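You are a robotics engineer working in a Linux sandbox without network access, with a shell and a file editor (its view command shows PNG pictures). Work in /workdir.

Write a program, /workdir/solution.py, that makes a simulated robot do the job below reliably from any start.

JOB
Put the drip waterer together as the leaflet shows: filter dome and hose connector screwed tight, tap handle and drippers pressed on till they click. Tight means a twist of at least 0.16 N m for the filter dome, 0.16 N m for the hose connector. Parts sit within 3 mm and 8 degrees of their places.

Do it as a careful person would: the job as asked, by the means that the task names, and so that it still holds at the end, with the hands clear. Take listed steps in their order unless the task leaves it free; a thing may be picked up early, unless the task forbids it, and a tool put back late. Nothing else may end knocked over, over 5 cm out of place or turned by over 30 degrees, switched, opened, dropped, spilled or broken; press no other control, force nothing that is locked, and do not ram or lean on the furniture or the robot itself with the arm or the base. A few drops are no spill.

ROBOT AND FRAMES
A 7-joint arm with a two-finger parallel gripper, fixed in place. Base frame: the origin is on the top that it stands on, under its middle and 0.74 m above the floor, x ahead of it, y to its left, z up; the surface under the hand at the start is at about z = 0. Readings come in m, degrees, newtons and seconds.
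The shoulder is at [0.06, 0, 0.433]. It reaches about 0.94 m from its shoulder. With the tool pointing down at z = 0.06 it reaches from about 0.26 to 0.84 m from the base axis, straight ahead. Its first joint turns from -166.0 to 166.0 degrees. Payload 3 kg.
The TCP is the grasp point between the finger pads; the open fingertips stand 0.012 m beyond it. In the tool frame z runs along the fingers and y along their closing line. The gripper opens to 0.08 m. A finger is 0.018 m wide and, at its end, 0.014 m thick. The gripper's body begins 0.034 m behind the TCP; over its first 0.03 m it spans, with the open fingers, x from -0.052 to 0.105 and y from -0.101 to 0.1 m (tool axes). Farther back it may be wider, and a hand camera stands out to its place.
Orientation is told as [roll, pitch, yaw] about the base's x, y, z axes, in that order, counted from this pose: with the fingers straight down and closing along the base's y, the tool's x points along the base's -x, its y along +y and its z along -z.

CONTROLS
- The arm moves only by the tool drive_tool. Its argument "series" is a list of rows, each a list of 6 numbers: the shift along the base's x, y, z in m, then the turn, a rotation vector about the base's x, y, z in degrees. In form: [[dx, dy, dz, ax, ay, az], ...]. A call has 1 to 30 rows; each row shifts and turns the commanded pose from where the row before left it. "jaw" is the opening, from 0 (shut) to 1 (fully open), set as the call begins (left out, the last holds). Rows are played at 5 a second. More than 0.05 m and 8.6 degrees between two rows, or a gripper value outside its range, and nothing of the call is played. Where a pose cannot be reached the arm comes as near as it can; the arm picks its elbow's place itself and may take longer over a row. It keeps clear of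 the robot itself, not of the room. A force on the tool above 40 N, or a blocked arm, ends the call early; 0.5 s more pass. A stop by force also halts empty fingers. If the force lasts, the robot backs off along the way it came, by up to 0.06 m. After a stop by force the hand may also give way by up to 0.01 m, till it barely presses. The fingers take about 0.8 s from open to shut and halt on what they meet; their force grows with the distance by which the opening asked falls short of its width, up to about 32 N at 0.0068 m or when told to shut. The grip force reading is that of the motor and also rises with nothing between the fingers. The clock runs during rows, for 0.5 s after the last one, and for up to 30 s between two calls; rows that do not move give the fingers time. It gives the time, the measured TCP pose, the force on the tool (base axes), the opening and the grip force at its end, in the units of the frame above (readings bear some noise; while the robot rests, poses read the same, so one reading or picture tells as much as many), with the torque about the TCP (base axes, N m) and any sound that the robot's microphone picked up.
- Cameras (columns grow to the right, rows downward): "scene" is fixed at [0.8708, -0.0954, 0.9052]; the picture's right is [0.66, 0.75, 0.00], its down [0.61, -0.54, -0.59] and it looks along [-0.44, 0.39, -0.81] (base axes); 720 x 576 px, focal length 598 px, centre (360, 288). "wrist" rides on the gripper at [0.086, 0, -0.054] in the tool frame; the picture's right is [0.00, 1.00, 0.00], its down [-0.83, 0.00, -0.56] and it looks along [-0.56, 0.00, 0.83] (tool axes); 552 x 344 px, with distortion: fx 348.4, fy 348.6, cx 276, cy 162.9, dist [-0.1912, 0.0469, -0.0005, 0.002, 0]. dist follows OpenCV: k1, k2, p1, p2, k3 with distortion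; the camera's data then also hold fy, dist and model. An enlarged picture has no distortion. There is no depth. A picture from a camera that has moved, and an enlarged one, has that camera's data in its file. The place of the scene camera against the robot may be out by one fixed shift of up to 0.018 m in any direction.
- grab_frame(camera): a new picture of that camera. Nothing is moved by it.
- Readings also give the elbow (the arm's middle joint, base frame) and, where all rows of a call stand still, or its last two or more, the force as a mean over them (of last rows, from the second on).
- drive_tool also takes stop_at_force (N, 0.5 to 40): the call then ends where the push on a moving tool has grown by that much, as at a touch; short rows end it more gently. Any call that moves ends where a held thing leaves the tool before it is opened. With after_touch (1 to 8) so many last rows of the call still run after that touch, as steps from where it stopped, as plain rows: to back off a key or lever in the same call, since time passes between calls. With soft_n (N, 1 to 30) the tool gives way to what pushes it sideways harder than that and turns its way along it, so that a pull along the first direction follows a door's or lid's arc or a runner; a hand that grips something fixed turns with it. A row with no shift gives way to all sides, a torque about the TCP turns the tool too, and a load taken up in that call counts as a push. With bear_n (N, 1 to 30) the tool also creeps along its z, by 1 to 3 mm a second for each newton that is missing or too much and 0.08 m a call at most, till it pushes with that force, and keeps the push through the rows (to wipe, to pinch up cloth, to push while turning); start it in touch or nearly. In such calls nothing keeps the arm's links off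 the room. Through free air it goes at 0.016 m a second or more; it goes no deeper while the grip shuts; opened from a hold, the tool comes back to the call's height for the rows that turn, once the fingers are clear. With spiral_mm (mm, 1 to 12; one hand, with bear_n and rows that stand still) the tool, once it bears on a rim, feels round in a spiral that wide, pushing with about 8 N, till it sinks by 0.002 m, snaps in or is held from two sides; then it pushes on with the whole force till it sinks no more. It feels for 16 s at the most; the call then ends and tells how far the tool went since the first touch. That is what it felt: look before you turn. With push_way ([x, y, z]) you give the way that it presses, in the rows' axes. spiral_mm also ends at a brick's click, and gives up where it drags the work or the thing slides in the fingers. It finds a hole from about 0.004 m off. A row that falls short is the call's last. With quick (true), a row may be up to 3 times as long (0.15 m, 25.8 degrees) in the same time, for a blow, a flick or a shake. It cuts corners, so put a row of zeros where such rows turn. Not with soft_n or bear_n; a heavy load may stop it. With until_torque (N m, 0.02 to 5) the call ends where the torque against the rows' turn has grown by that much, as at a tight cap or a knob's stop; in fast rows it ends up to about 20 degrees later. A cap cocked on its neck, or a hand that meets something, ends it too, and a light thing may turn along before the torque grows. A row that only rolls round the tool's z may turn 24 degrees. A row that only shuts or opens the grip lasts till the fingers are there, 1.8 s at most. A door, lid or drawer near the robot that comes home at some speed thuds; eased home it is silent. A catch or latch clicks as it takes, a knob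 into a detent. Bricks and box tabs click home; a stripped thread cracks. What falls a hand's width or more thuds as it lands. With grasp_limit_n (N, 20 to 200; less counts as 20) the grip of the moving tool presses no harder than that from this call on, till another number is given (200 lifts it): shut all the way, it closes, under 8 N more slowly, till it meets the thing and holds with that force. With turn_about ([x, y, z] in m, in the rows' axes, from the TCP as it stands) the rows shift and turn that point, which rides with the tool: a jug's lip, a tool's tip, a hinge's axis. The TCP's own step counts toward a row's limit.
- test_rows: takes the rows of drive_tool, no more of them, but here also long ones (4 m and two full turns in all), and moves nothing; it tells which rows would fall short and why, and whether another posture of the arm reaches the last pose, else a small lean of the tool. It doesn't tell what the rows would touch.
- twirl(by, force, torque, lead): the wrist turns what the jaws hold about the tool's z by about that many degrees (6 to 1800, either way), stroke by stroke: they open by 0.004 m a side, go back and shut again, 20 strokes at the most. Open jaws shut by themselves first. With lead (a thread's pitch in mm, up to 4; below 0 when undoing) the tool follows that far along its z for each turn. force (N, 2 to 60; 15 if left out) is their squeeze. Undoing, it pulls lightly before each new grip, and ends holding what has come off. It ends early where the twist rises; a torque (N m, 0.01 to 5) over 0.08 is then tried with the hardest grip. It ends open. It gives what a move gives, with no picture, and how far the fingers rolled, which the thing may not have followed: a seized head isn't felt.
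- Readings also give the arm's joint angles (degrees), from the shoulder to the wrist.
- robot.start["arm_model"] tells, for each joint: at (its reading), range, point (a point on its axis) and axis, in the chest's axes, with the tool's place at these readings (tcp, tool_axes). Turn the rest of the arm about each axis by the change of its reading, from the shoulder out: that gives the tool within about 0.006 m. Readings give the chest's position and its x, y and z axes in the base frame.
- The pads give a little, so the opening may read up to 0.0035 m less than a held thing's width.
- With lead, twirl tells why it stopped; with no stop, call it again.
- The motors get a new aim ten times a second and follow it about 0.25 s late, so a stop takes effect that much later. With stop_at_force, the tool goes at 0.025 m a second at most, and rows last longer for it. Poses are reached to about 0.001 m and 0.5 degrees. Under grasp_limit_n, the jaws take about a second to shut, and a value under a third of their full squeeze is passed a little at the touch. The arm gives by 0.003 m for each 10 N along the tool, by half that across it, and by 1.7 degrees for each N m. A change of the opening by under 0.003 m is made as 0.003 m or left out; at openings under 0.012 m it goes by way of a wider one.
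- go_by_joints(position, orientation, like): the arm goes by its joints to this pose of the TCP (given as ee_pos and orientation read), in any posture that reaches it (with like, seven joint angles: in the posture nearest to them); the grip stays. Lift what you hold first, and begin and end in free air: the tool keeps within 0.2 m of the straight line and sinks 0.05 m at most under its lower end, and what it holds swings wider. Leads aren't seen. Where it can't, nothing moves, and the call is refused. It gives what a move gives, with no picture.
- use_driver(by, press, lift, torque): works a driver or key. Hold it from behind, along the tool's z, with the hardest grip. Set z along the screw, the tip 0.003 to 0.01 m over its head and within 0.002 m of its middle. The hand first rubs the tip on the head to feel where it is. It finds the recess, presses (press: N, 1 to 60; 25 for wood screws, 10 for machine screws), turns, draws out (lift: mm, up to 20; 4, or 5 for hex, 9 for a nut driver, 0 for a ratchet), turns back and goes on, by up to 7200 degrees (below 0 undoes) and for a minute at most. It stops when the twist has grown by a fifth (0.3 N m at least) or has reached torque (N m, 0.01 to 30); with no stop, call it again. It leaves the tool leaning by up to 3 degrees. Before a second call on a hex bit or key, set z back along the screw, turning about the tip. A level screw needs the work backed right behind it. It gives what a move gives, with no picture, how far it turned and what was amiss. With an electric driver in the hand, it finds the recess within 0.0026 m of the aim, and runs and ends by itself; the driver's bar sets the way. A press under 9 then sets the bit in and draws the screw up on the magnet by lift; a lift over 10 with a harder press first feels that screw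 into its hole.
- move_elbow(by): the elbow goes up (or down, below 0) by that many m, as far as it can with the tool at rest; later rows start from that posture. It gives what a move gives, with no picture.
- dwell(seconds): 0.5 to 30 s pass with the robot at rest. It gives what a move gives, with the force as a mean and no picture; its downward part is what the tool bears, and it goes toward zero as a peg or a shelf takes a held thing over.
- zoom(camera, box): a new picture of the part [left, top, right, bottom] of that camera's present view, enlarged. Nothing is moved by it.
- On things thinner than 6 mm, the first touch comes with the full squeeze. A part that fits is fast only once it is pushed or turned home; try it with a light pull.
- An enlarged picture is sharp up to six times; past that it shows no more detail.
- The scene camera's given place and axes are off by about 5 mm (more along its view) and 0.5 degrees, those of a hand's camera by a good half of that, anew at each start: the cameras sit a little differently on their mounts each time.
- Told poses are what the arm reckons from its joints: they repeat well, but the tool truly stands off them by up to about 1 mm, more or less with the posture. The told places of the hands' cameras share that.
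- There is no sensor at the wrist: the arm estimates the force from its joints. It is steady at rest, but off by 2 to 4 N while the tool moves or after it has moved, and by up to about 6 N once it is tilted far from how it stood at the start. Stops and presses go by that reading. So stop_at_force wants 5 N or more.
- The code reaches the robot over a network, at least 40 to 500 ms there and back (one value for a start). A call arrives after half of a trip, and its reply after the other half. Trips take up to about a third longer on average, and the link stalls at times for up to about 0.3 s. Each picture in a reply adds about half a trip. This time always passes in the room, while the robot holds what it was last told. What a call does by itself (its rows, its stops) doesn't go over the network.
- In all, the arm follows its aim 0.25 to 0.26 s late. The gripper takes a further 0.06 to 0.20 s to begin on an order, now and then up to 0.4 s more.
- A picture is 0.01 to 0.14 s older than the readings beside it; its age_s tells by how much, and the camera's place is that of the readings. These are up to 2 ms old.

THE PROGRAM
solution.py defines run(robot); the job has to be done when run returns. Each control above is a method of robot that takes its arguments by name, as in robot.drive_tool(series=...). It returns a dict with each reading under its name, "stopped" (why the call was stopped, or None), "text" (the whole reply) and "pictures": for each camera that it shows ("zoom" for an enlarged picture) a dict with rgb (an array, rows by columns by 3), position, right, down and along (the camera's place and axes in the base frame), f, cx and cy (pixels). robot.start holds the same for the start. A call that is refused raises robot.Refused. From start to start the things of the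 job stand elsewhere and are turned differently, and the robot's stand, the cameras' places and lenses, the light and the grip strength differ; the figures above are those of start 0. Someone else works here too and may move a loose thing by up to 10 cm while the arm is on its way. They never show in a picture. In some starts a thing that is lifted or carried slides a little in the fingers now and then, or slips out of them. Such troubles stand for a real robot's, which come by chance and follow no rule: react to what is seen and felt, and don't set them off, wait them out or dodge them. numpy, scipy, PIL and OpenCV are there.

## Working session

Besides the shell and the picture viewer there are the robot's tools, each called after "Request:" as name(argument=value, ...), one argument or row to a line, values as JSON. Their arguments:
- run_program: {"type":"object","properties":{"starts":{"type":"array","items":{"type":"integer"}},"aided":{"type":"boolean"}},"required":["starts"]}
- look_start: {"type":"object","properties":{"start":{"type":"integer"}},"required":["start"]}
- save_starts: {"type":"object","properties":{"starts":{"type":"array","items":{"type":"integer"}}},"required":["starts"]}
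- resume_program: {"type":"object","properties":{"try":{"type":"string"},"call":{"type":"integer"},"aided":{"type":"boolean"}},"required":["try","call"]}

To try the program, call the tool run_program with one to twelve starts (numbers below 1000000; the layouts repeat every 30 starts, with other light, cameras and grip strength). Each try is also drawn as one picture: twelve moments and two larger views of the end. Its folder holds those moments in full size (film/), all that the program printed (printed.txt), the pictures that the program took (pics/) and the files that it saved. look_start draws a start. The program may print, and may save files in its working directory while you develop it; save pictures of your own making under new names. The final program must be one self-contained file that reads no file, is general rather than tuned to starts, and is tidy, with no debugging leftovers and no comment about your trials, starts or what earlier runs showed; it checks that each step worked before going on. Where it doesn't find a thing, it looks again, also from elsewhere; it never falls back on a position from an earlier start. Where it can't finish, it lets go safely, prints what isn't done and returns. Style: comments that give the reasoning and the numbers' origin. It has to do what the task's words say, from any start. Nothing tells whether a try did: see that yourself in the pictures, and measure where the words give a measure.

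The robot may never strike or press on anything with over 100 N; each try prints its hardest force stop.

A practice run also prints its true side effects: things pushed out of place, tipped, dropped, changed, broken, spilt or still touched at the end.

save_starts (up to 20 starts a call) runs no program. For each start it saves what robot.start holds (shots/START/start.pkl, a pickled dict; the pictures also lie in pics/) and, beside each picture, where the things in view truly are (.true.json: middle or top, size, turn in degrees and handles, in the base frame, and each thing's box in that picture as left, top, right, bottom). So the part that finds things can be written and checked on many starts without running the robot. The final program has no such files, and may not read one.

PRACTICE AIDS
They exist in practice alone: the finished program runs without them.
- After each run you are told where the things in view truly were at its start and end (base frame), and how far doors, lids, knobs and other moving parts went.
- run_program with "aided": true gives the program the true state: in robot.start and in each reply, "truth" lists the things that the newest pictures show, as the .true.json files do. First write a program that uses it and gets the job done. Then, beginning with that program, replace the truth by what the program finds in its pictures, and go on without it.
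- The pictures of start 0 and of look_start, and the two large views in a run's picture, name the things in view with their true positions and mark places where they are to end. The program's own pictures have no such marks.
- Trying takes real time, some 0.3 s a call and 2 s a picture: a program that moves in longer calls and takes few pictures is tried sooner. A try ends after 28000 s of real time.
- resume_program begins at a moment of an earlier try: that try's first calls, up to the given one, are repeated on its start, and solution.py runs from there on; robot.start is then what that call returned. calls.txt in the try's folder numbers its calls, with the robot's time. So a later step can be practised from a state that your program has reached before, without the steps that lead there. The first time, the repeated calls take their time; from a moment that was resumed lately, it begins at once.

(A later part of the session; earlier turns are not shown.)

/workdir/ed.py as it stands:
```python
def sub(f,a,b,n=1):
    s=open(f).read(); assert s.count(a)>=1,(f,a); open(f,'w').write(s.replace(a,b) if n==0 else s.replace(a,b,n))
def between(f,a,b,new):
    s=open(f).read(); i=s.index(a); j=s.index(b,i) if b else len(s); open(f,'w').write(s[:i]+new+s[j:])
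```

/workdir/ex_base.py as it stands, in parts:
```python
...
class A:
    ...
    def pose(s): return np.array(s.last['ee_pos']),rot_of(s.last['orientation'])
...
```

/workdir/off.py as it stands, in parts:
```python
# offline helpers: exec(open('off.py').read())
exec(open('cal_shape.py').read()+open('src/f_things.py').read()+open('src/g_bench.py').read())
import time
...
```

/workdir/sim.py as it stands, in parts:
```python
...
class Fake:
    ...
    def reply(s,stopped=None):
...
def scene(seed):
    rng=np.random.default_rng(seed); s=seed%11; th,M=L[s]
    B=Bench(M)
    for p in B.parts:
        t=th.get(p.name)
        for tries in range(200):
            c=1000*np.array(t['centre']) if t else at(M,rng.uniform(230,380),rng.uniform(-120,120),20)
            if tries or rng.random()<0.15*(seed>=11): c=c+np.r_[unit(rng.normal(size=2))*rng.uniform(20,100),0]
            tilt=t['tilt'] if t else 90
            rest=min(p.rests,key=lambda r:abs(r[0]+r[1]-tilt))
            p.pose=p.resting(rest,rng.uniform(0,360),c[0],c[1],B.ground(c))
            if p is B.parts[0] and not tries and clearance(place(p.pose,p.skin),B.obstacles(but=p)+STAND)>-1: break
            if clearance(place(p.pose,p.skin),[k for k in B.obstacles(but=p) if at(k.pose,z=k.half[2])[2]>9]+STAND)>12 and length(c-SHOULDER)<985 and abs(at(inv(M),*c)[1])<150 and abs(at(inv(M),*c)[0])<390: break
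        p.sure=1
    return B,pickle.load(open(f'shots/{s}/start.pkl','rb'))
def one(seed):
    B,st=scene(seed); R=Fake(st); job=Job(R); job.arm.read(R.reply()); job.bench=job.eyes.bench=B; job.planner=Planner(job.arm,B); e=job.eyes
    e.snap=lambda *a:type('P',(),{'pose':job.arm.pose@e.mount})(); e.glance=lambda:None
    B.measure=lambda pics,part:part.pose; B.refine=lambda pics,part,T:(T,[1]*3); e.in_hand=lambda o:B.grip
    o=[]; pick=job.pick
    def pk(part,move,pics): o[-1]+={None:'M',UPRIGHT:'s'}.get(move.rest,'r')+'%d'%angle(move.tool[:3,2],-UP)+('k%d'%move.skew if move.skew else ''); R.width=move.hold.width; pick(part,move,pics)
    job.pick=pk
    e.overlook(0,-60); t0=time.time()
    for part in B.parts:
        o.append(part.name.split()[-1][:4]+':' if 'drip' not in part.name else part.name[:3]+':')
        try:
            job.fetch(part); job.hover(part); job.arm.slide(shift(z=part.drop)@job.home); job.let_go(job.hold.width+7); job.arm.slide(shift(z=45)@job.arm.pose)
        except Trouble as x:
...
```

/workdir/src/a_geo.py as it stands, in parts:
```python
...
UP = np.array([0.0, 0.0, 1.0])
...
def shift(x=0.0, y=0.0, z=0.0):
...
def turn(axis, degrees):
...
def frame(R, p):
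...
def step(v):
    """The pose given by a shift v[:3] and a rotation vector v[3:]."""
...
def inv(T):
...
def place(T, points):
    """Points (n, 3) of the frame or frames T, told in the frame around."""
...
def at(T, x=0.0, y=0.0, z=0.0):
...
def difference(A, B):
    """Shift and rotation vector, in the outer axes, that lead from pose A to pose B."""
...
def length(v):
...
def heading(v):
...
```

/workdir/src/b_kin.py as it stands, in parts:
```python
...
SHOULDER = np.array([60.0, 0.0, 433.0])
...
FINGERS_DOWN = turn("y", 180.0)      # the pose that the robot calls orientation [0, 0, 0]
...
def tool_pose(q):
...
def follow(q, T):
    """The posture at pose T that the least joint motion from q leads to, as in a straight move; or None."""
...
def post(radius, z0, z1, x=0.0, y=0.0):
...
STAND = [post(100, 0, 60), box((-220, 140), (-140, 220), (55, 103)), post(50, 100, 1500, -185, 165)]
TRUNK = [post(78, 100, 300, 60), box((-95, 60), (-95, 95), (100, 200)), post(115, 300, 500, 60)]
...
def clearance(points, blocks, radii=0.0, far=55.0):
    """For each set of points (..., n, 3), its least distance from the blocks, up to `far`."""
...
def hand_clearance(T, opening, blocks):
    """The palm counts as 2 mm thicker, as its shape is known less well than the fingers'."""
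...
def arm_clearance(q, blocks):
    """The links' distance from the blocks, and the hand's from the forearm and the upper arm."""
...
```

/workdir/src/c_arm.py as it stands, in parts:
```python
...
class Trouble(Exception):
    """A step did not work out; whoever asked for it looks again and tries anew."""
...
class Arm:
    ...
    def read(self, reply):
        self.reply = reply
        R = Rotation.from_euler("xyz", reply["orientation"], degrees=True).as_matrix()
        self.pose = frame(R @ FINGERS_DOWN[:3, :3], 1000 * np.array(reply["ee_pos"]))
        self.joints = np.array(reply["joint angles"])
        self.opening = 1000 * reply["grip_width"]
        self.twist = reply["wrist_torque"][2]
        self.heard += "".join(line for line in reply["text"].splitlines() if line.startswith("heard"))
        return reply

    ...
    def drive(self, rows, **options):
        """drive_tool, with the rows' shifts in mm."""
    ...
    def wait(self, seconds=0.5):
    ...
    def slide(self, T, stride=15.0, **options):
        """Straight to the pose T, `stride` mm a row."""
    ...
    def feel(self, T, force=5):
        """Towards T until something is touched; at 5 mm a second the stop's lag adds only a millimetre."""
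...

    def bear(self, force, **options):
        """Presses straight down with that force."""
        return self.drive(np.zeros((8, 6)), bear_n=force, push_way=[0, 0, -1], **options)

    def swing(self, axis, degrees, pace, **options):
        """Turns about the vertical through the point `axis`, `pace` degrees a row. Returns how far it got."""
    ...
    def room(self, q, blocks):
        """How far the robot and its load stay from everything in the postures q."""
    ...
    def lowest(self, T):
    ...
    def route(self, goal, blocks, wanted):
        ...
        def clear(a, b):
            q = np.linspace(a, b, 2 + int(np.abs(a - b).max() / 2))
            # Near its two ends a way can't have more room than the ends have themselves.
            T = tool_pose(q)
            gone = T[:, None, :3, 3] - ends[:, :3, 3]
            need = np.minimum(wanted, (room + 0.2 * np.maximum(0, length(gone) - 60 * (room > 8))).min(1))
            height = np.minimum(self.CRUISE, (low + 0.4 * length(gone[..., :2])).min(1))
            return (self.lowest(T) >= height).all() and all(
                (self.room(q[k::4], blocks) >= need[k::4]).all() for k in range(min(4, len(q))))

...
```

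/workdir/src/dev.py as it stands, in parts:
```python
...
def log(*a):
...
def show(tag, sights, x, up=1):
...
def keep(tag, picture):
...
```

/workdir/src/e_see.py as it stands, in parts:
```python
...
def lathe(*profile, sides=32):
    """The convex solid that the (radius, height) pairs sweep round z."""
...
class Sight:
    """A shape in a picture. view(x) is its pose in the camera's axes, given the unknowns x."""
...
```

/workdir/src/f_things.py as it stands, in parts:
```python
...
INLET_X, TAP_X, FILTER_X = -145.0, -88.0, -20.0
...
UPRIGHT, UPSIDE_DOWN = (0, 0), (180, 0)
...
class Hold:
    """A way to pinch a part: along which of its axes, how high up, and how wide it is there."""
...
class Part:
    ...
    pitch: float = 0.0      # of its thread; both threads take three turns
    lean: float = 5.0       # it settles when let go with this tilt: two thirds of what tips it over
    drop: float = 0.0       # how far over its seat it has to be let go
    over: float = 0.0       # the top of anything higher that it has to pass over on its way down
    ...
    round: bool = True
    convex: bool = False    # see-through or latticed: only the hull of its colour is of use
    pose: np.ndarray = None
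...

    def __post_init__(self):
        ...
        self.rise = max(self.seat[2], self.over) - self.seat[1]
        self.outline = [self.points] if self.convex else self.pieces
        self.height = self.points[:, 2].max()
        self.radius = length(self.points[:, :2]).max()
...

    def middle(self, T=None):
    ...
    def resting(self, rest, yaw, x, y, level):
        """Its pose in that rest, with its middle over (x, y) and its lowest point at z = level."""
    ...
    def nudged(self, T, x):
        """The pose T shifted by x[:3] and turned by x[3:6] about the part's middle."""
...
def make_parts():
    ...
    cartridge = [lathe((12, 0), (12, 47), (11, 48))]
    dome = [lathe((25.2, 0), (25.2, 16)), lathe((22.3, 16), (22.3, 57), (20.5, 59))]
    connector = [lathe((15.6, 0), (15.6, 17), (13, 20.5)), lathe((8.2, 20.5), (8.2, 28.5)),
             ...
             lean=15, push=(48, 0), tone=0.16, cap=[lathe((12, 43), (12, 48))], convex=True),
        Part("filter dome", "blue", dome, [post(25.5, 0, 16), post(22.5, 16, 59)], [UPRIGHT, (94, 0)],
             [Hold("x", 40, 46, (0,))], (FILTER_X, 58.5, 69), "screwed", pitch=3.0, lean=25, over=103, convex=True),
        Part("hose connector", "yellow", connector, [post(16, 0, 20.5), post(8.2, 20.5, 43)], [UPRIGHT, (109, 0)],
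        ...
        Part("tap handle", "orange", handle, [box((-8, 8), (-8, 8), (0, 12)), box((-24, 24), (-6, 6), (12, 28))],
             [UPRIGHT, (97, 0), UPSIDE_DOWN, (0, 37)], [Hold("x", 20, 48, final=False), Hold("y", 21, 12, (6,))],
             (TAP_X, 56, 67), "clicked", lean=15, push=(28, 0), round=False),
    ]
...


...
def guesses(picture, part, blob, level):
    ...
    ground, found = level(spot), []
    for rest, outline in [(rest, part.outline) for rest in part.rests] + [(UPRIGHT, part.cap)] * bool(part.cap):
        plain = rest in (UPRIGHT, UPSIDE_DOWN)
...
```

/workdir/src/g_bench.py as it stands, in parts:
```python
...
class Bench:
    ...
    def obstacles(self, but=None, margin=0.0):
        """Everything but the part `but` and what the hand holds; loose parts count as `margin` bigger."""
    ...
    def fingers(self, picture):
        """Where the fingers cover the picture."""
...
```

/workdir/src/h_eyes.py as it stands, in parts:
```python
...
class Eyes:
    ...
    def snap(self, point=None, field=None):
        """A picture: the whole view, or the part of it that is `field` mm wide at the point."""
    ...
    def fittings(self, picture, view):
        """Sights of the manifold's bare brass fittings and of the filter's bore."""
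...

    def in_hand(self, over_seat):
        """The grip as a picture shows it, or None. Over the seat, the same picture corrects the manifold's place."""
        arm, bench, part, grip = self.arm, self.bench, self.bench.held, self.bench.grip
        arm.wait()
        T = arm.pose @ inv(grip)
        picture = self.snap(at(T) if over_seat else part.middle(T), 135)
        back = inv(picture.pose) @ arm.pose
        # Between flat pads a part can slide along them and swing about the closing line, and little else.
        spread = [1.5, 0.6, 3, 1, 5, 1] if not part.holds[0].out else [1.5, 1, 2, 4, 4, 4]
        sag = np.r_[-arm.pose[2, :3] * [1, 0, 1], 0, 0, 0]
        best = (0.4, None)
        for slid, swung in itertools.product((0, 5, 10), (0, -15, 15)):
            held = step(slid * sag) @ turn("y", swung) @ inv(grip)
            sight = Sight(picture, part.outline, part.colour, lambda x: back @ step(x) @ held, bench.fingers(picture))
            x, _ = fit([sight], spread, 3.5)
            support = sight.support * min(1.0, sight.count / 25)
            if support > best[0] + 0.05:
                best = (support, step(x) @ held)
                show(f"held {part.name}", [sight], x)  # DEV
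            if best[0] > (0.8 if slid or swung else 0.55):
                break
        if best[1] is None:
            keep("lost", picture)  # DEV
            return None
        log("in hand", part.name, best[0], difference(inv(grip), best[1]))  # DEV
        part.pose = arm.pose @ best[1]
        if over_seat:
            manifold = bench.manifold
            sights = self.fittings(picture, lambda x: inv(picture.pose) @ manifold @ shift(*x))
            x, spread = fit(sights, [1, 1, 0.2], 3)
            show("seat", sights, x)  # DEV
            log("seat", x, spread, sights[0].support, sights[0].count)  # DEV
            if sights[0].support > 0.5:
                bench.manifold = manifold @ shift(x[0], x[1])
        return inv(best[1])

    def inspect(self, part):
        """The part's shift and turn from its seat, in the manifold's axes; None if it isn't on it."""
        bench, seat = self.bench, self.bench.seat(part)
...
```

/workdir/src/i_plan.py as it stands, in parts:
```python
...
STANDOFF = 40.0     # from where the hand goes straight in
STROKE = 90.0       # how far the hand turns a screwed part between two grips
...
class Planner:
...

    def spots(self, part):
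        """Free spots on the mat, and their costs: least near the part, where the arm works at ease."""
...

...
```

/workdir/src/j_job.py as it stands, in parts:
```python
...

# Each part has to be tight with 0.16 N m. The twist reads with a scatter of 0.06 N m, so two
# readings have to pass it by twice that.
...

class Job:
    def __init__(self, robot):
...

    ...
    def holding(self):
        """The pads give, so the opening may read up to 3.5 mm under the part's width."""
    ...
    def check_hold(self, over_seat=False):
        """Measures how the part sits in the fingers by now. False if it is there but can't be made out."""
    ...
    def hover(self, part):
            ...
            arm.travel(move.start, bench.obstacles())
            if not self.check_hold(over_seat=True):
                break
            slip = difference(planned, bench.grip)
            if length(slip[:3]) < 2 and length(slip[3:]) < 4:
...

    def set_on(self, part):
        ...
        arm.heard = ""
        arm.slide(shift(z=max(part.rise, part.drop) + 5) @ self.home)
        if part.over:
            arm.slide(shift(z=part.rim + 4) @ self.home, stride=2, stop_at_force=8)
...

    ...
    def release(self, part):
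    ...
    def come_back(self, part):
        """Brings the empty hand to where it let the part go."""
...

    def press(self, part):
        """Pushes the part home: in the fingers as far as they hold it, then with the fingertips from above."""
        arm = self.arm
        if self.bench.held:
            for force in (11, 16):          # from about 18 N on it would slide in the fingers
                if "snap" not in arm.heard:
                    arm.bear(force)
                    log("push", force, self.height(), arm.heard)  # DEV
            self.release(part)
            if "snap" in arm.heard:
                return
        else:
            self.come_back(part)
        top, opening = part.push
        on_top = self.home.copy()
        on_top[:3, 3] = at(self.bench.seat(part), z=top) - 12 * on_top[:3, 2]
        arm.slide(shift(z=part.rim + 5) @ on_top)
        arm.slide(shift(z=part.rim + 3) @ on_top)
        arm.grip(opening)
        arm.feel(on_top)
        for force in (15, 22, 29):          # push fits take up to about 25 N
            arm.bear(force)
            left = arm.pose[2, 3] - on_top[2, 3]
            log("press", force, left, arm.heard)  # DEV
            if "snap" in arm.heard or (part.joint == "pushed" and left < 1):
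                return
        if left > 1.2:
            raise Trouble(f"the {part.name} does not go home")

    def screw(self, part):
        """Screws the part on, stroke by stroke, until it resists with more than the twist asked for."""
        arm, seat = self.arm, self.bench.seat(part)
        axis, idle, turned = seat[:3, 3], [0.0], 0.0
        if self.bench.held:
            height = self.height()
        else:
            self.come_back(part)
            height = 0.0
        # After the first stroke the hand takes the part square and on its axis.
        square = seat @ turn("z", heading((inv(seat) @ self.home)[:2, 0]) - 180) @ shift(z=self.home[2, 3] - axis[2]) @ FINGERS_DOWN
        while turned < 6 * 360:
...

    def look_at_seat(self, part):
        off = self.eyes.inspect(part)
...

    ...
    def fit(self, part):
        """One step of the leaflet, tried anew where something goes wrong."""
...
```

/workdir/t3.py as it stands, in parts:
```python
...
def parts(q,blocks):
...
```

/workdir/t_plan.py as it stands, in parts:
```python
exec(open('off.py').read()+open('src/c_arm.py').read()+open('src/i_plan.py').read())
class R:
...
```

```bash
cd /workdir && cat > /tmp/e1.py <<'EOF'
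from ed import *
# --- arm
f='src/c_arm.py'
sub(f,'''        self.twist = reply["wrist_torque"][2]
''','''        self.force, self.twist = np.array(reply["force"]), reply["wrist_torque"][2]
''')
sub(f,'''    def bear(self, force, **options):
        """Presses straight down with that force."""
        return self.drive(np.zeros((8, 6)), bear_n=force, push_way=[0, 0, -1], **options)
''','''    def bear(self, force, aside=(0, 0), **options):
        """Presses straight down with that force, while it moves `aside`."""
        return self.drive([np.r_[aside, np.zeros(4)] / 8] * 8, bear_n=force, push_way=[0, 0, -1], **options)
''')
# --- things
f='src/f_things.py'
sub(f,'''        self.outline = [self.points] if self.convex else self.pieces
''','''        self.patch = [self.points] if self.convex else self.pieces
        self.outline = self.patch if self.joint == "laid" else self.pieces
''')
sub(f,'''    convex: bool = False    # see-through or latticed: only the hull of its colour is of use''','''    convex: bool = False    # see-through, latticed or a ring: its patch of colour is taken by the hull''')
sub(f,'''dome = [lathe((25.2, 0), (25.2, 16)), lathe((22.3, 16), (22.3, 57), (20.5, 59))]''','''dome = [lathe((25.3, 0), (25.3, 17.6)), lathe((22.3, 17.6), (22.3, 54), (20.9, 56.2), (13, 58.7), (4, 60))]''')
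sub(f,'''[post(25.5, 0, 16), post(22.5, 16, 59)], [UPRIGHT, (94, 0)],
             [Hold("x", 40, 46, (0,))], (FILTER_X, 58.5, 69)''','''[post(25.5, 0, 18), post(22.5, 18, 60)], [UPRIGHT, (95, 0)],
             [Hold("x", 40, 46, (0,))], (FILTER_X, 58, 69)''')
sub(f,'''[Hold("x", 20, 48, final=False), Hold("y", 21, 12, (6,))],
             (TAP_X''','''
             [Hold("x", 20, 48, (0, 3, 6, 9), final=False), Hold("z", 14, 28, (0, 3, 6, 9), final=False), Hold("y", 21, 12, (6,))],
             (TAP_X''')
sub(f,'''(0, 37)], 
''','''(0, 37)],
''')
sub(f,'''[(rest, part.outline) for rest in part.rests]''','''[(rest, part.patch) for rest in part.rests]''')
# --- eyes
f='src/h_eyes.py'
between(f,'''    def in_hand(self, over_seat):''','''    def inspect(self, part):''','''    def in_hand(self, over_seat):
        """The grip as a picture shows it, or None. Over the seat, the same picture corrects the manifold's place."""
        arm, bench, part, grip = self.arm, self.bench, self.bench.held, self.bench.grip
        arm.wait()
        T = arm.pose @ inv(grip)
        picture = self.snap(at(T) if over_seat else part.middle(T), 135)
        back = inv(picture.pose) @ arm.pose
        # Between flat pads a part can slide along them and swing about the closing line, and little else.
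        spread = np.array([1.5, 0.6, 3, 1, 3, 1] if not part.holds[0].out else [1.5, 1, 2, 4, 4, 4])
        sag = np.r_[-arm.pose[2, :3] * [1, 0, 1], 0, 0, 0]
        best = (0.4, None)
        for swung, slid in itertools.product((0, -7, 7, -15, 15), (0, 5, 10)):
            held = step(slid * sag) @ turn("y", swung) @ inv(grip)
            sight = Sight(picture, part.outline, part.colour, lambda x: back @ step(x) @ held, bench.fingers(picture))
            # Faint edges can feign a swing, so it is let swing only once it lies nearly right.
            x, _ = fit([sight], spread * [1, 1, 1, 0.1, 0.1, 0.1], 3.5)
            x, _ = fit([sight], spread, 1.5, x)
            support = sight.support * min(1.0, sight.count / 25)
            if support > best[0] + (0.15 if swung else 0.05):
                best = (support, step(x) @ held)
                show(f"held {part.name}", [sight], x)  # DEV
            if best[0] > (0.75 if slid or swung else 0.55):
                break
        keep("lost", picture) if best[0] < 0.6 else 0  # DEV
        if best[1] is not None:
            log("in hand", part.name, best[0], difference(inv(grip), best[1]))  # DEV
            part.pose = arm.pose @ best[1]
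        if over_seat:
            manifold = bench.manifold
            sights = self.fittings(picture, lambda x: inv(picture.pose) @ manifold @ shift(*x))
            x, _ = fit(sights, [1, 1, 0.2], 3)
            show("seat", sights, x)  # DEV
            log("seat", x, sights[0].support, sights[0].count)  # DEV
            if sights[0].support > 0.5:
                bench.manifold = manifold @ shift(x[0], x[1])
        return None if best[1] is None else inv(best[1])

''')
# --- planner
f='src/i_plan.py'
sub(f,'''    def spots(self, part):''','''    def push(self, part, home):
        """The pose with the fingertips on the mounted part: as at `home`, but as little tilted as there is room for."""
        top, opening = part.push
        blocks = self.bench.obstacles(but=part, margin=2) + STAND
        lean = np.degrees(np.arctan2(-home[2, 0], -home[2, 2]))
        for share in (1, 0.5, 0):
            T = frame((home @ turn("y", share * lean))[:3, :3], at(self.bench.seat(part), z=top)) @ shift(z=-12)
            q = follow(self.arm.joints, shift(z=STANDOFF) @ T)
            if q is not None and arm_clearance(q, blocks) > 6 and hand_clearance(T, self.arm.opening, blocks + TRUNK) > 2:
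                break
        return T

    def spots(self, part):''')
# --- job
f='src/j_job.py'
between(f,'''# Each part has to be tight''','''class Job:''','''# The job asks for 0.16 N m. The twist is read as a difference, which scatters by 0.08 N m,
# so it has to pass this in two strokes that the thread has also stopped.
TIGHT = 0.22


''')
sub(f,'''            if not self.check_hold(over_seat=True):
                break
            slip''','''            self.check_hold(over_seat=True)
            slip''')
sub(f,'''        arm.slide(shift(z=max(part.rise, part.drop) + 5) @ self.home)
''','''        arm.slide(shift(z=max(part.rise, part.drop) + 6) @ self.home, stride=3, stop_at_force=10)
''')
between(f,'''    def press(self, part):''','''    def look_at_seat(self, part):''','''    def press(self, part):
        """Pushes the part home: in the fingers as far as they hold it, then with the fingertips from above."""
        arm = self.arm
        if self.bench.held:
            for force in (11, 16):          # from about 18 N on it would slide in the fingers
                if "snap" not in arm.heard:
                    arm.bear(force)
                    log("push", force, self.height(), arm.heard)  # DEV
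            self.release(part)
            if "snap" in arm.heard:
                return
        else:
            self.come_back(part)
        on_top = self.planner.push(part, self.home)
        arm.slide(shift(z=on_top[2, 3] + part.rim + 5 - arm.pose[2, 3]) @ arm.pose)
        arm.slide(shift(z=part.rim + 3) @ on_top)
        arm.grip(part.push[1])
        arm.feel(on_top)
        calm = arm.force[:2]
        # Push fits take up to about 25 N. The arm gives sideways under the load, by 0.15 mm for each
        # newton; it is moved by as much, so that the push stays straight.
        for force in (15, 22, 22, 30, 30):
            arm.bear(force, aside=np.clip(0.15 * (arm.force[:2] - calm), -1, 1))
            left = arm.pose[2, 3] - on_top[2, 3]
            log("press", force, left, arm.force, arm.heard)  # DEV
            home = "snap" in arm.heard if part.joint == "clicked" else left < 1
            if home:
                break
        arm.bear(2)         # a plain move would begin by adding the push once more
        if not home:        # the force may read 6 N more than it is
            arm.feel(shift(z=-14) @ arm.pose, 32)
            log("last push", arm.pose[2, 3] - on_top[2, 3], arm.force, arm.heard)  # DEV

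    def screw(self, part):
        """Screws the part on, stroke by stroke, until it resists with more than the twist asked for."""
        arm, seat = self.arm, self.bench.seat(part)
        axis, turned, proofs = seat[:3, 3], 0.0, 0
        if self.bench.held:
            height = self.height()
        else:
            self.come_back(part)
            height = 0.0
        # After the first stroke the hand takes the part square and on its axis.
        square = seat @ turn("z", heading((inv(seat) @ self.home)[:2, 0]) - 180) @ shift(z=self.home[2, 3] - axis[2]) @ FINGERS_DOWN
        while turned < 6 * 360:
            if not self.bench.held:
                arm.slide(shift(z=max(0.0, height - part.pitch * turned / 360)) @ square, stride=6)
                # The fingers slip on the part at about 0.6 N m with these grips, which spares the thread.
                arm.grip(0, grasp_limit_n=20 if self.hold.width > 40 else 200)
                if not self.holding():
                    raise Trouble(f"the {part.name} is not on its thread")
            idle = arm.twist
            went = arm.swing(axis, -STROKE, 5, bear_n=5, push_way=[0, 0, -1], until_torque=0.25)
            resisted = bool(arm.reply["stopped"])
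            # Such a stop lets the twist go, so it is built up anew, over one flat of the part at most.
            for _ in range(8 * resisted):
                if went < STROKE - 3 and arm.twist - idle < 0.35:
                    went += arm.swing(axis, -3, 3)
            # The reading's zero drifts; what goes away as the fingers open was real.
            twist = arm.twist
            self.release(part)
            turned, proofs = turned + went, proofs + (resisted and twist - arm.twist > TIGHT)
            log("stroke", turned, resisted, twist - arm.twist) if resisted else 0  # DEV
            if proofs == 2:
                return
            arm.drive([[0, 0, 0.4, 0, 0, went / 5]] * 5)       # back, and up by what the push had added
        raise Trouble(f"the {part.name} does not get tight")

    def confirm(self, part):
        """Lifts the hand off and looks whether the part sits as the job asks, within 3 mm and 8 degrees."""
        self.arm.slide(shift(z=STANDOFF + part.drop) @ frame(self.arm.pose[:3, :3], self.home[:3, 3]))
        off = self.look_at_seat(part)
        if off is None or length(off[:3]) > 3 or length(off[3:5 if part.round else 6]) > 8:
            raise Trouble(f"the {part.name} does not sit right")
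        if part.joint == "clicked" and "snap" not in self.arm.heard and off[2] > 0.5:
            raise Trouble(f"the {part.name} has not clicked")

''')
EOF
python /tmp/e1.py && python build.py && grep -n "outline" src/*.py | grep -v "^src/e_see" && grep -h "seated?" runs/021_start*/log.txt | awk '{print}' | grep -E "dripper|handle" | cut -c1-110 | head -40
```

```text
1827 lines
src/dev.py:27:            for u in p.lens(place(s.view(x), s.outline(x)[0])): cv2.circle(im, tuple(int(k) for k in np.rint(u)), 0, (255, 0, 255), -1)
src/f_things.py:55:    pieces: list            # convex pieces that make up its outline
src/f_things.py:79:        self.outline = self.patch if self.joint == "laid" else self.pieces
src/f_things.py:181:    outlines = cv2.findContours(closed, cv2.RETR_EXTERNAL, cv2.CHAIN_APPROX_SIMPLE)[0]
src/f_things.py:182:    for outline in sorted(outlines, key=cv2.contourArea, reverse=True)[:25]:
src/f_things.py:183:        if cv2.contourArea(outline) > 25:
src/f_things.py:185:            cv2.fillPoly(blob, [cv2.convexHull(outline) if part.convex else outline], 1)
src/f_things.py:206:    for rest, outline in [(rest, part.patch) for rest in part.rests] + [(UPRIGHT, part.cap)] * bool(part.cap):
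src/f_things.py:210:            z = place(T, np.vstack(outline))[:, 2].mean()
src/f_things.py:212:            mask = picture.paint(outline, inv(picture.pose) @ T)
src/f_things.py:217:            # The cartridge and the dome are set out standing; many a lying pose has much the same outline.
src/g_bench.py:98:        """The pose near T that suits the part's outline in the pictures, and its support in each."""
src/g_bench.py:105:        sights = [Sight(picture, part.outline, part.colour,
src/h_eyes.py:190:            sight = Sight(picture, part.outline, part.colour, lambda x: back @ step(x) @ held, bench.fingers(picture))
src/h_eyes.py:226:            outline = part.cap or part.outline        # the cartridge's foot is out of sight in the bore
src/h_eyes.py:231:                sight = Sight(picture, outline, part.colour, lambda x: view @ seat @ step(x), hidden)
seated? tap handle [0.17, 0.2, -0.02, -0.08, -0.15, 0.24] 0.98 81
seated? red dripper [0.34, -0.51, -0.0, -0.15, -0.13, -1.27] 0.99 74
seated? black dripper [0.13, -0.0, -0.23, 0.54, -0.51, 0.57] 0.88 69
seated? green dripper [0.15, 0.09, -0.27, -0.59, 0.18, -0.06] 1.0 70
seated? white dripper [-0.38, -0.34, 0.88, 0.33, -0.57, -1.99] 0.79 73
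seated? tap handle [0.15, -0.28, -0.39, 0.03, 0.16, -0.41] 0.95 85
seated? red dripper [-0.17, 0.01, -0.59, -0.15, 0.55, 0.98] 0.99 72
seated? black dripper [0.24, 0.06, -0.41, -0.46, -0.31, 1.11] 0.91 77
seated? green dripper [0.1, 0.17, -0.28, -0.33, 0.38, 1.02] 0.99 76
seated? white dripper [-0.26, 0.36, 0.34, 0.49, 0.05, 0.02] 0.88 75
seated? tap handle [-0.38, -0.06, -0.31, -0.16, 0.42, 0.05] 1.0 91
seated? red dripper [0.23, 0.2, -0.31, 0.24, -0.34, 2.72] 0.98 81
seated? black dripper [0.15, -0.33, 0.15, -0.25, -0.01, 1.94] 0.8 74
seated? green dripper [0.01, 0.04, -0.37, -0.35, 0.56, 1.58] 1.0 73
seated? white dripper [0.22, 0.49, 0.32, 0.29, 0.1, -0.11] 0.88 74
seated? tap handle [-0.18, 0.2, 1.12, -0.04, 0.68, -2.31] 0.99 78
seated? tap handle [-0.54, 0.26, 1.42, 0.02, 0.45, -3.11] 0.99 78
seated? tap handle [-0.15, 0.6, 1.5, 0.07, 0.32, -1.42] 0.95 63
seated? tap handle [-0.45, 0.8, 1.33, -0.02, -0.33, -2.08] 0.99 77
seated? tap handle [-0.69, 0.72, 1.29, -0.03, 0.17, -2.26] 0.99 77
seated? tap handle [-0.36, 0.76, 1.75, 0.11, -0.32, -2.1] 1.0 64
seated? tap handle [-0.78, 0.8, 0.27, -0.04, 0.23, -2.75] 0.99 79
seated? tap handle [-0.58, 0.9, 0.38, -0.13, -0.03, -2.68] 0.99 82
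seated? red dripper [0.14, 0.02, -0.39, -0.54, 0.65, 0.22] 1.0 66
seated? black dripper [0.23, -0.08, -0.04, 0.37, -0.38, -0.83] 0.85 71
seated? green dripper [-0.03, 0.06, -0.24, -0.34, 0.32, -1.02] 1.0 71
seated? white dripper [-0.31, 0.19, 0.4, 0.28, -0.38, -1.62] 0.87 67
seated? tap handle [-0.19, 0.18, -0.28, -0.03, 0.38, 0.03] 0.99 98
seated? red dripper [0.16, 0.29, -0.13, -0.36, 0.41, -0.11] 0.97 71
seated? black dripper [0.46, 0.27, -0.42, -0.42, 0.14, 0.67] 0.78 71
seated? green dripper [0.28, 0.07, -0.23, -0.39, 0.23, -0.19] 1.0 74
seated? white dripper [-0.41, -0.66, 1.4, 0.18, -0.59, 2.15] 0.58 55
```

```bash
cd /workdir && awk '/STATE hover4/{p=1} p{print} /STATE done5/{exit}' runs/021_start5/log.txt | grep -v "go_by\|dwell" | sed -e "s/'push_way': \[0, 0, -1\]//; s/, /,/g; s/0\.0,/0,/g" | cut -c1-230 | head -48
```

```text
STATE hover4 clock 741.8
   . 743.2 drive [0.1,0.3,-11.1,-0.1,-0,0.3]  [310.3,450.3,98.9] [-0.3,9.8,90.2] F [-0.7,0.7,2.3] T [0.08,-0.22,0.15] w 11.2 42.1  
   . 747.5 drive [0.1,0.1,-16.3,-0.1,-0,-0.2] {'stop_at_force': 5} [310.6,450.7,84.4] [-0.5,10.2,90.1] F [-1.2,0.3,2.8] T [0.01,-0.06,0.14] w 11.2 42.1 stopped in row 18: the force on the tool changed by as much as was asked; the 
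touch 1.84
   . 749.8 drive [0,0,0,0,0,0.0] {'bear_n': 6,} [310.6,450.8,84.3] [-0.4,10.2,90.1] F [-1.4,-0.6,5.4] T [0,-0.03,0.14] w 11.2 42.0  
bear 1.74
   . 752.0 drive [0,0,0,0,0,0.0] {'bear_n': 11,} [310.7,450.9,84.2] [-0.4,10.2,90.1] F [-2.4,-2.6,10.7] T [0.01,0,0.13] w 11.2 41.9  
push 11 1.64 
   . 754.3 drive [0,0,0,0,0,0.0] {'bear_n': 16,} [310.8,451.0,84.1] [-0.4,10.3,90.1] F [-3.4,-4.8,16.0] T [-0.04,0.03,0.13] w 11.2 41.7  
push 16 1.54 
   . 756.4 drive [0,0,0,0,0,0.0] {'jaw': 0.2375} [310.6,450.9,84.3] [-0.4,10.2,90.1] F [-0.7,0.5,1.3] T [-0.02,-0.17,0.04] w 19.2 0.0  
   . 757.7 drive [-0.1,0.2,27.5,0.3,0.1,-0.1]  [310.7,450.5,106.3] [-0.3,9.7,90.2] F [-1.1,0.4,0.4] T [0.04,-0.21,-0.08] w 19.2 0.0  
   . 758.8 drive [-0.2,0.6,3.5,-0.2,-0,-0.2]  [310.2,451.7,110.0] [-0.4,10.2,90.1] F [-0.4,0.5,0.4] T [-0.07,-0.07,-0.22] w 19.2 0.2  
   . 759.9 drive [0,0,0,0,0,0.0] {'jaw': 0.0} [310.2,451.6,109.9] [-0.4,10.2,89.8] F [-0.1,0.2,0.4] T [-0.03,0,-0.23] w 0.0 31.2  
   . 763.4 drive [0.3,-0.5,-14.1,0.3,0.1,0.2] {'stop_at_force': 5} [310,451.2,98.9] [-0.3,9.8,89.8] F [-0.4,1.6,1.4] T [-0.23,-0.08,0.05] w 0.0 31.0 stopped in row 14: the force on the tool changed by as much as was asked; the com
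   . 765.7 drive [0,0,0,0,0,0.0] {'bear_n': 15,} [310.3,453.7,97.3] [-0.4,9.3,89.8] F [-2.1,0.9,15.0] T [-0.02,-0.09,-0.03] w 0.0 31.4  
press 15 1.55 
   . 768.0 drive [0,0,0,0,0,0.0] {'bear_n': 22,} [310.4,453.8,97.3] [-0.3,9.3,89.8] F [-3.3,-2.6,21.6] T [-0.03,-0.07,-0.02] w 0.0 31.1  
press 22 1.55 
   . 770.3 drive [0,0,0,0,0,0.0] {'bear_n': 29,} [310.5,453.8,97.2] [-0.3,9.2,89.8] F [-4.5,-5.8,29.3] T [-0.02,-0.03,-0.01] w 0.0 30.9  
press 29 1.45 
TROUBLE the tap handle does not go home
   . 773.0 drive [-0.1,4.0,24.7,0,0,0.0] {'stop_at_force': 25} [310.5,455.2,111.2] [-0.4,9.6,89.8] F [-0.7,0,0.1] T [-0.07,-0.18,-0.2] w 0.0 31.4  
seated? tap handle [-0.18,0.2,1.12,-0.04,0.68,-2.31] 0.99 78
   . 775.6 drive [-0,-4.1,0.7,-0.3,0.1,0.2]  [310.5,450.9,111.9] [-0.6,10.1,90.2] F [-1.2,2.1,1.8] T [-0.23,-0.07,-0.06] w 0.0 31.0  
   . 776.6 drive [-0,0.2,-2.1,0.2,0.3,-0.2]  [310.6,451.0,110.0] [-0.1,10.3,90.3] F [-0.6,0.9,1.1] T [-0.04,-0.05,-0.08] w 0.0 30.9  
   . 777.5 drive [0,0,0,0,0,0.0] {'jaw': 0.0} [310.6,450.9,110.0] [-0.1,10.3,90.3] F [-0.7,1.0,1.3] T [-0.04,-0.06,-0.07] w 0.0 31.6  
   . 781.4 drive [-0.1,0.2,-14.2,0.4,-0.2,-0.2] {'stop_at_force': 5} [310.1,451.5,98.8] [-0.4,9.6,89.8] F [-0.1,1.5,2.6] T [-0.12,-0.16,0.13] w 0.0 31.0 stopped in row 16: the force on the tool changed by as much as was asked; the
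   . 783.6 drive [0,0,0,0,0,0.0] {'bear_n': 15,} [310.3,453.2,97.6] [-0.4,9.2,89.9] F [-2.7,-0.2,15.3] T [-0.04,-0.18,0.22] w 0.0 31.0  
press 15 1.85 
   . 785.9 drive [0,0,0,0,0,0.0] {'bear_n': 22,} [310.3,453.3,97.5] [-0.4,9.2,90.0] F [-3.6,-2.5,20.7] T [-0.02,-0.14,0.29] w 0.0 31.4  
press 22 1.75 
   . 788.2 drive [0,0,0,0,0,0.0] {'bear_n': 29,} [310,454.2,97.0] [-0.4,9.0,90.2] F [-5.3,-3.6,27.7] T [0.02,-0.13,0.34] w 0.0 31.5  
press 29 1.25 
TROUBLE the tap handle does not go home
   . 790.9 drive [-0.2,3.9,24.7,0,0,0.0] {'stop_at_force': 25} [309.8,454.5,110.0] [-0.3,9.6,89.8] F [-0.7,1.4,-0.5] T [-0.17,-0.01,-0.2] w 0.0 30.6  
seated? tap handle [-0.54,0.26,1.42,0.02,0.45,-3.11] 0.99 78
   . 793.5 drive [0.7,-3.4,1.9,-0.3,-0,0.2]  [310.5,450.9,112.0] [-0.5,10.1,89.8] F [-1.4,1.1,1.7] T [-0.11,-0.09,-0.07] w 0.0 31.8  
   . 794.6 drive [-0,0.2,-2.2,0.2,0.2,0.2]  [310.5,451.9,109.8] [-0.3,9.6,90.3] F [0.2,0.9,3.0] T [-0.03,0,0.01] w 0.0 31.0  
   . 795.5 drive [0,0,0,0,0,0.0] {'jaw': 0.0} [310.5,451.8,109.9] [-0.3,9.6,90.3] F [0.2,1.0,3.0] T [-0.04,0,0.02] w 0.0 31.3  
   . 799.3 drive [-0,-0.7,-14.1,-0.3,-0,-0.3] {'stop_at_force': 5} [310.6,452.2,98.9] [-0.4,9.9,89.9] F [-0.6,0.6,1.9] T [-0.05,-0.14,0.15] w 0.0 31.7 stopped in row 16: the force on the tool changed by as much as was asked; the c
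   . 801.6 drive [0,0,0,0,0,0.0] {'bear_n': 15,} [310.9,453.9,97.9] [-0.5,9.6,90.0] F [-1.3,-2.2,13.1] T [0.12,-0.21,0.15] w 0.0 31.5  
press 15 2.15 
   . 803.9 drive [0,0,0,0,0,0.0] {'bear_n': 22,} [310.9,454.1,97.6] [-0.5,9.4,90.2] F [-2.6,-2.5,18.9] T [0.14,-0.17,0.19] w 0.0 31.4  
press 22 1.85 
   . 806.2 drive [0,0,0,0,0,0.0] {'bear_n': 29,} [310.5,454.7,97.1] [-0.5,9.3,90.3] F [-4.9,-4.6,27.4] T [0.19,-0.15,0.24] w 0.0 30.9  
press 29 1.35 
TROUBLE the tap handle does not go home
```

```bash
cd /workdir && cat > /tmp/e2.py <<'EOF'
from ed import *
sub('sim.py','''        p.sure=1
    return B''','''        p.sure=1
    if '-o' in sys.argv:
        for p in B.parts[3:]:
            old=p.pose
            for tries in range(100):
                if rng.random()<.5: x,y=rng.uniform(-400,400),-160+rng.uniform(-14,6)
                else: x,y=rng.choice([-1,1])*(400+rng.uniform(-6,14)),rng.uniform(-160,150)
                c=at(M,x,y,20); T=p.resting(p.rests[1],rng.uniform(0,360),c[0],c[1],8.)
                out=M[:3,:3]@([0,-1,0] if y<-153 and abs(x)<390 else [np.sign(x),0,0])
                def drop(T):
                    P=place(T,p.skin); L=place(inv(M),P); g=np.where((np.abs(L[:,0])<400)&(L[:,1]>-160),8.,0); return shift(z=(g-P[:,2]).max())@T
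                T=min((drop(p.nudged(T,np.r_[0,0,0,np.cross(UP,out)*a])) for a in range(0,30,2)),key=lambda T:p.middle(T)[2])
                if clearance(place(T,p.skin),[k for k in B.obstacles(but=p) if at(k.pose,z=k.half[2])[2]>9]+STAND)>25 and length(c-SHOULDER)<930: p.pose=T; break
    return B''')
EOF
python /tmp/e2.py; nproc; export OMP_NUM_THREADS=1; time python sim.py 0 44 -f; time python sim.py 100 130 -o | cut -c1-260
```

```text
2
5 ring:M0 cart:M0 dome:M0 conn:s29M0 hand:r4 **no clear way to the next pose @[ -14. -117.] r397 t180** red:s16M9 bla:s16M0 gre:s49M0 whi:s49M0 11s
100 ring:M0 cart:M0 dome:M0 conn:r28s37M0 hand:r5s37M9 red:s46M9 bla:s48M10 gre:s33M9 whi:r2s49M9 22s
101 ring:M0 cart:M0 dome:M0 conn:s13M0 hand:r13s37M0 red:s27M10 bla:r24s49M0 gre:r41s16M0 whi:r46k24s49M0 17s
102 ring:M0 cart:M0 dome:M0 conn:s35M0 hand:r46k12s32M0 red:s43M9 bla:r28s49M0 gre:s36M0 whi:r44s49M0 20s
103 ring:M0 cart:M0 dome:M0 conn:r27s32M0 hand:s47M9 red:s11M9 bla: **the black dripper is nowhere to be seen @[-397. -154.] r157 t91** gre:r16s49M0 whi:r36s25M0 17s
104 ring:M0 cart:M0 dome:s3M0 conn:s38M0 hand:s35M9 red: **the red dripper can't be reached @[408. -70.] r187 t88** bla:r44k12s49M0 gre:s54M0 whi:s38M0 16s
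105 ring:M0 cart:M0 dome:M0 conn:s33M0 hand: **the tap handle is nowhere to be seen @[-388. -154.] r156 t107** red: **the red dripper can't be reached @[-413.  -80.] r233 t89** bla:s45M0 gre:r0s49M0 whi:s23M0 11s
106 ring:M0 cart:M0 dome:M0 conn:s29M0 hand:r27s28M9 red: **the red dripper can't be reached @[ 293. -172.] r122 t113** bla:s16M10 gre:r0s29M9 whi:r0s29M10 18s
107 ring:M0 cart:M0 dome:M0 conn:s36M0 hand:s49M9 red:r39k24s45M9 bla:s29M0 gre: **the green dripper can't be reached @[-407.  -98.] r214 t83** whi: **the white dripper can't be reached @[-236. -174.] r198 t87** 17s
108 ring:M0 cart:M0 dome:M0 conn:s32M0 hand:s27M0 red:r55s49M9 bla: **the black dripper is nowhere to be seen @[-375. -165.] r174 t75** gre: **the green dripper can't be reached @[-205. -172.] r157 t87** whi:s43M0 10s
109 ring:M0 cart:M0 dome:M0 conn:r12s37M0 hand:s55M0 red: **the red dripper can't be reached @[-256. -160.] r122 t87** bla:r41k-12s45M0 gre:s35M0 whi:s56M0 22s
110 ring:M0 cart:M0 dome:M0 conn:s34M0 hand:r7s33M0 red:s47M10 bla:r51k12s49M0 gre:s39M0 whi: **the white dripper is nowhere to be seen @[-399. -142.] r169 t87** 12s
111 ring:M0 cart:M0 dome:M0 conn:r49k-12s49M0 hand:r10s57M10 red: **the red dripper can't be reached @[ 202. -163.] r135 t67** bla:s20M9 gre:s44M9 whi:r35k12s49M9 28s
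112 ring:M0 cart:M0 dome:M0 conn:r11s37M0 hand:r6s33M0 red:s25M9 bla:s37M0 gre:r11s16M0 whi: **the white dripper can't be reached @[-305. -166.] r91 t85** 18s
113 ring:M0 cart:M0 dome:M0 conn:r12s37M0 hand: **the tap handle can't be reached @[ -76. -158.] r112 t97** red:s51M9 bla:s56M0 gre:s48M0 whi:s27M0 16s
114 ring:M0 cart:M0 dome:M0 conn:s57M0 hand:r22s37M9 red:r40s45M10 bla:s55M0 gre:s52M0 whi:r55k-12s49M0 13s
115 ring:M0 cart:M0 dome:M0 conn:r36s49M0 hand:r44k12s57M10 red:s42M10 bla:r8s49M0 gre:s51M0 whi:r0k-24s49M0 16s
116 ring:M0 cart:M0 dome:M0 conn:s41M0 hand:r10s37M0 red: **the red dripper can't be reached @[-396. -124.] r187 t91** bla: **the black dripper can't be reached @[-302. -172.] r159 t87** gre:s49M0 whi:s38M0 11s
117 ring:M0 cart:M0 dome:M0 conn:s44M0 hand:r7s57M10 red:r8s49M10 bla:s27M10 gre:s34M10 whi:s37M9 14s
118 ring:M0 cart:M0 dome:M0 conn:s29M0 hand:s33M9 red:s47M9 bla:s37M0 gre:r31s12M0 whi:r44s49M0 11s
119 ring:M0 cart:M0 dome:M0 conn:r29s37M0 hand: **the tap handle is nowhere to be seen @[-280. -156.] r154 t97** red:s42M9 bla:s27M0 gre:r33k-12s49M0 whi: **the white dripper can't be reached @[-403. -120.] r227 t105** 14s
120 ring:M0 cart:M0 dome:M0 conn:s42M0 hand:s40M0 red:r56s49M10 bla: **the black dripper is nowhere to be seen @[-312. -167.] r151 t80** gre:s50M0 whi:s39M0 12s
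121 ring:M0 cart:M0 dome:M0 conn:s31M0 hand:s33M0 red:r12s49M10 bla:r44k-12s49M0 gre:r11s37M0 whi:s37M0 14s
122 ring:M0 cart:M0 dome:M0 conn:s32M0 hand:r10s37M9 red:s43M9 bla: **the black dripper can't be reached @[ 180. -168.] r117 t105** gre:r2k12s49M9 whi:r31s41M9 23s
123 ring:M0 cart:M0 dome:M0 conn:s32M0 hand:s34M0 red:s43M9 bla:r32s16M0 gre:s43M0 whi:s12M0 10s
124 ring:M0 cart:M0 dome:M0 conn:s25M0 hand:r10s57M0 red:s51M10 bla:s43M0 gre:s49M0 whi:s23M0 13s
125 ring:M0 cart:M0 dome:M0 conn:s32M0 hand:r44s37M0 red:r48k24s49M9 bla:s39M0 gre: **the green dripper can't be reached @[-279. -169.] r173 t117** whi: **the white dripper can't be reached @[-215. -171.] r216 t87** 15s
126 ring:M0 cart:M0 dome:M0 conn:s28M0 hand:s35M9 red:s44M10 bla: **the black dripper can't be reached @[ 319. -164.] r95 t69** gre: **the green dripper can't be reached @[ 372. -166.] r85 t87** whi:r28s49M0 16s
127 ring:M0 cart:M0 dome:M0 conn:s34M0 hand:r5s37M0 red:s55M9 bla: **the black dripper is nowhere to be seen @[-413. -156.] r158 t89** gre:s31M0 whi: **the white dripper can't be reached @[-217. -171.] r214 t90** 11s
128 ring:M0 cart:M0 dome:M0 conn:s29M0 hand:r35k-24s37M9 red:r13s49M10 bla:s50M0 gre:s49M9 whi:s27M9 15s
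129 ring:M0 cart:M0 dome:M0 conn:s46M0 hand:r5s57M9 red:r33k-12s49M9 bla: **the black dripper can't be reached @[-413. -108.] r205 t87** gre:s37M0 whi:s50M0 13s
real	4m57.423s
user	9m32.840s
sys	0m6.333s

real	3m53.247s
user	7m34.223s
sys	0m8.689s
```

```bash
cd /workdir && export OMP_NUM_THREADS=1; python sim.py 5 6 -v -x 2>&1 | tail -32 | cut -c1-200
```

```text
    take filter cartridge x None 0.0 0.42 0
    recheck [1, 1, 1] [0.0, 0.0, 0.0, 0.0, 0.0, 0.0]
    pick error [0.0, 0.0, -0.0, 0.0, -0.0, -0.0]
    located filter dome [338.3, 666.14, 38.0] tilt 0.0 heading 0.0
    take filter dome x None 0.0 0.4 0
    recheck [1, 1, 1] [0.0, 0.0, 0.0, 0.0, 0.0, 0.0]
    pick error [0.0, 0.0, -0.0, 0.0, -0.0, 0.0]
    located hose connector [173.0, 441.0, 21.29] tilt 109.0 heading -89.57
    take hose connector x (0, 0) 29.0 5.59 0
    recheck [1, 1, 1] [0.0, 0.0, 0.0, 0.0, 0.0, 0.0]
    pick error [0.0, 0.0, -0.0, -0.0, 0.0, 0.0]
    put 6.5 24.75
    located hose connector [185.0, 450.0, 29.5] tilt 0.0 heading 0.0
    take hose connector x None 0.0 1.23 0
    recheck [1, 1, 1] [0.0, 0.0, 0.0, 0.0, 0.0, 0.0]
    pick error [0.0, -0.0, -0.0, 0.0, 0.0, 0.0]
    located tap handle [193.36, 373.63, 22.0] tilt 180.0 heading -20.15
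    take tap handle x (97, 0) 4.0 4.11 0
    recheck [1, 1, 1] [0.0, 0.0, 0.0, 0.0, 0.0, 0.0]
    pick error [0.0, 0.0, -0.0, -0.0, -0.0, -0.0]
Traceback (most recent call last):
  File "/workdir/sim.py", line 80, in <module>
    for l in (map(one,seeds) if len(seeds)==1 else Pool().imap(one,seeds)):
              ^^^^^^^^^^^^^^^^^^^^^^^^^^^^^^^^^^^^^^^^^^^^^^^^^^^^^^^^^^^
  File "/workdir/sim.py", line 70, in one
    job.fetch(part); job.hover(part); job.arm.slide(shift(z=part.drop)@job.home); job.let_go(job.hold.width+7); job.arm.slide(shift(z=45)@job.arm.pose)
    ~~~~~~~~~^^^^^^
  File "<string>", line 1553, in fetch
  File "<string>", line 1528, in put
  File "<string>", line 418, in travel
  File "<string>", line 414, in route
NoWay: no clear way to the next pose
```

```bash
cd /workdir && cat > /tmp/d5.py <<'EOF'
import sys
sys.argv=['x','5','6','-x']
exec(open('sim.py').read().split("if __name__")[0])
np.set_printoptions(suppress=True,precision=1,linewidth=200)
r0=Arm.route
def route(self,goal,blocks,wanted):
    try: return r0(self,goal,blocks,wanted)
    except NoWay:
        print(self.joints,goal,self.room(np.array([self.joints,goal]),blocks),self.lowest(tool_pose(np.array([self.joints,goal]))),tool_pose(goal),self.opening)
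        for rise in (10,30,60,100):
            for q in (self.joints,goal):
                q2=follow(q,shift(z=rise)@tool_pose(q)); print(rise,q2,None if q2 is None else self.room(q2[None],blocks), None if q2 is None else arm_clearance(q2,blocks+STAND))
        raise
Arm.route=route
try: one(5)
except NoWay: pass
EOF
OMP_NUM_THREADS=1 python /tmp/d5.py
```

```text
[ 60.4  36.2   7.  147.8   2.   -3.6 -95.8] [  85.7   43.2   -2.5  125.6 -129.4   43.1   -9.6] [ 4.7 23.8] [28.  31.8] [[  0.5   0.6   0.6 185.7]
 [  0.4  -0.8   0.5 510.6]
 [  0.8  -0.   -0.6  50.7]
 [  0.    0.    0.    1. ]] 48.0
10 [ 60.1  34.2   7.3 148.8   2.   -2.5 -95.7] [4.7] 55.0
10 [  85.8   41.5   -2.6  126.6 -129.    42.6  -10.3] [33.8] 55.0
30 [ 59.5  30.1   8.  150.5   2.1  -0.1 -95.6] [4.7] 55.0
30 [  85.9   38.2   -3.   128.5 -128.    41.6  -11.9] [53.] 55.0
60 [ 58.2  23.9   9.5 152.7   2.5   3.9 -95.5] [28.] 55.0
60 [  86.1   33.3   -3.5  131.  -126.4   40.   -14.6] [53.] 55.0
100 [ 55.6  15.6  12.4 155.    3.9   9.9 -96. ] [53.] 55.0
100 [  86.3   26.7   -4.3  134.  -123.6   37.8  -19.1] [53.] 55.0
```

```bash
cd /workdir && cat > /tmp/e3.py <<'EOF'
from ed import *
f='src/c_arm.py'
sub(f,'''            need = np.minimum(wanted, (room + 0.2 * np.maximum(0, length(gone) - 60 * (room > 8))).min(1))
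''','''            away = np.maximum(length(gone) - 60, length(gone[..., :2]) * (room < 8))
            need = np.minimum(wanted, (room + 0.2 * away).min(1))
''')
EOF
python /tmp/e3.py; export OMP_NUM_THREADS=1; python sim.py 5 6 | cut -c1-200; python build.py
```

```text
5 ring:M0 cart:M0 dome:M0 conn:s29M0 hand:r4s28M9 red:s16M9 bla:s16M0 gre:s49M0 whi:s49M0 10s
1828 lines
```

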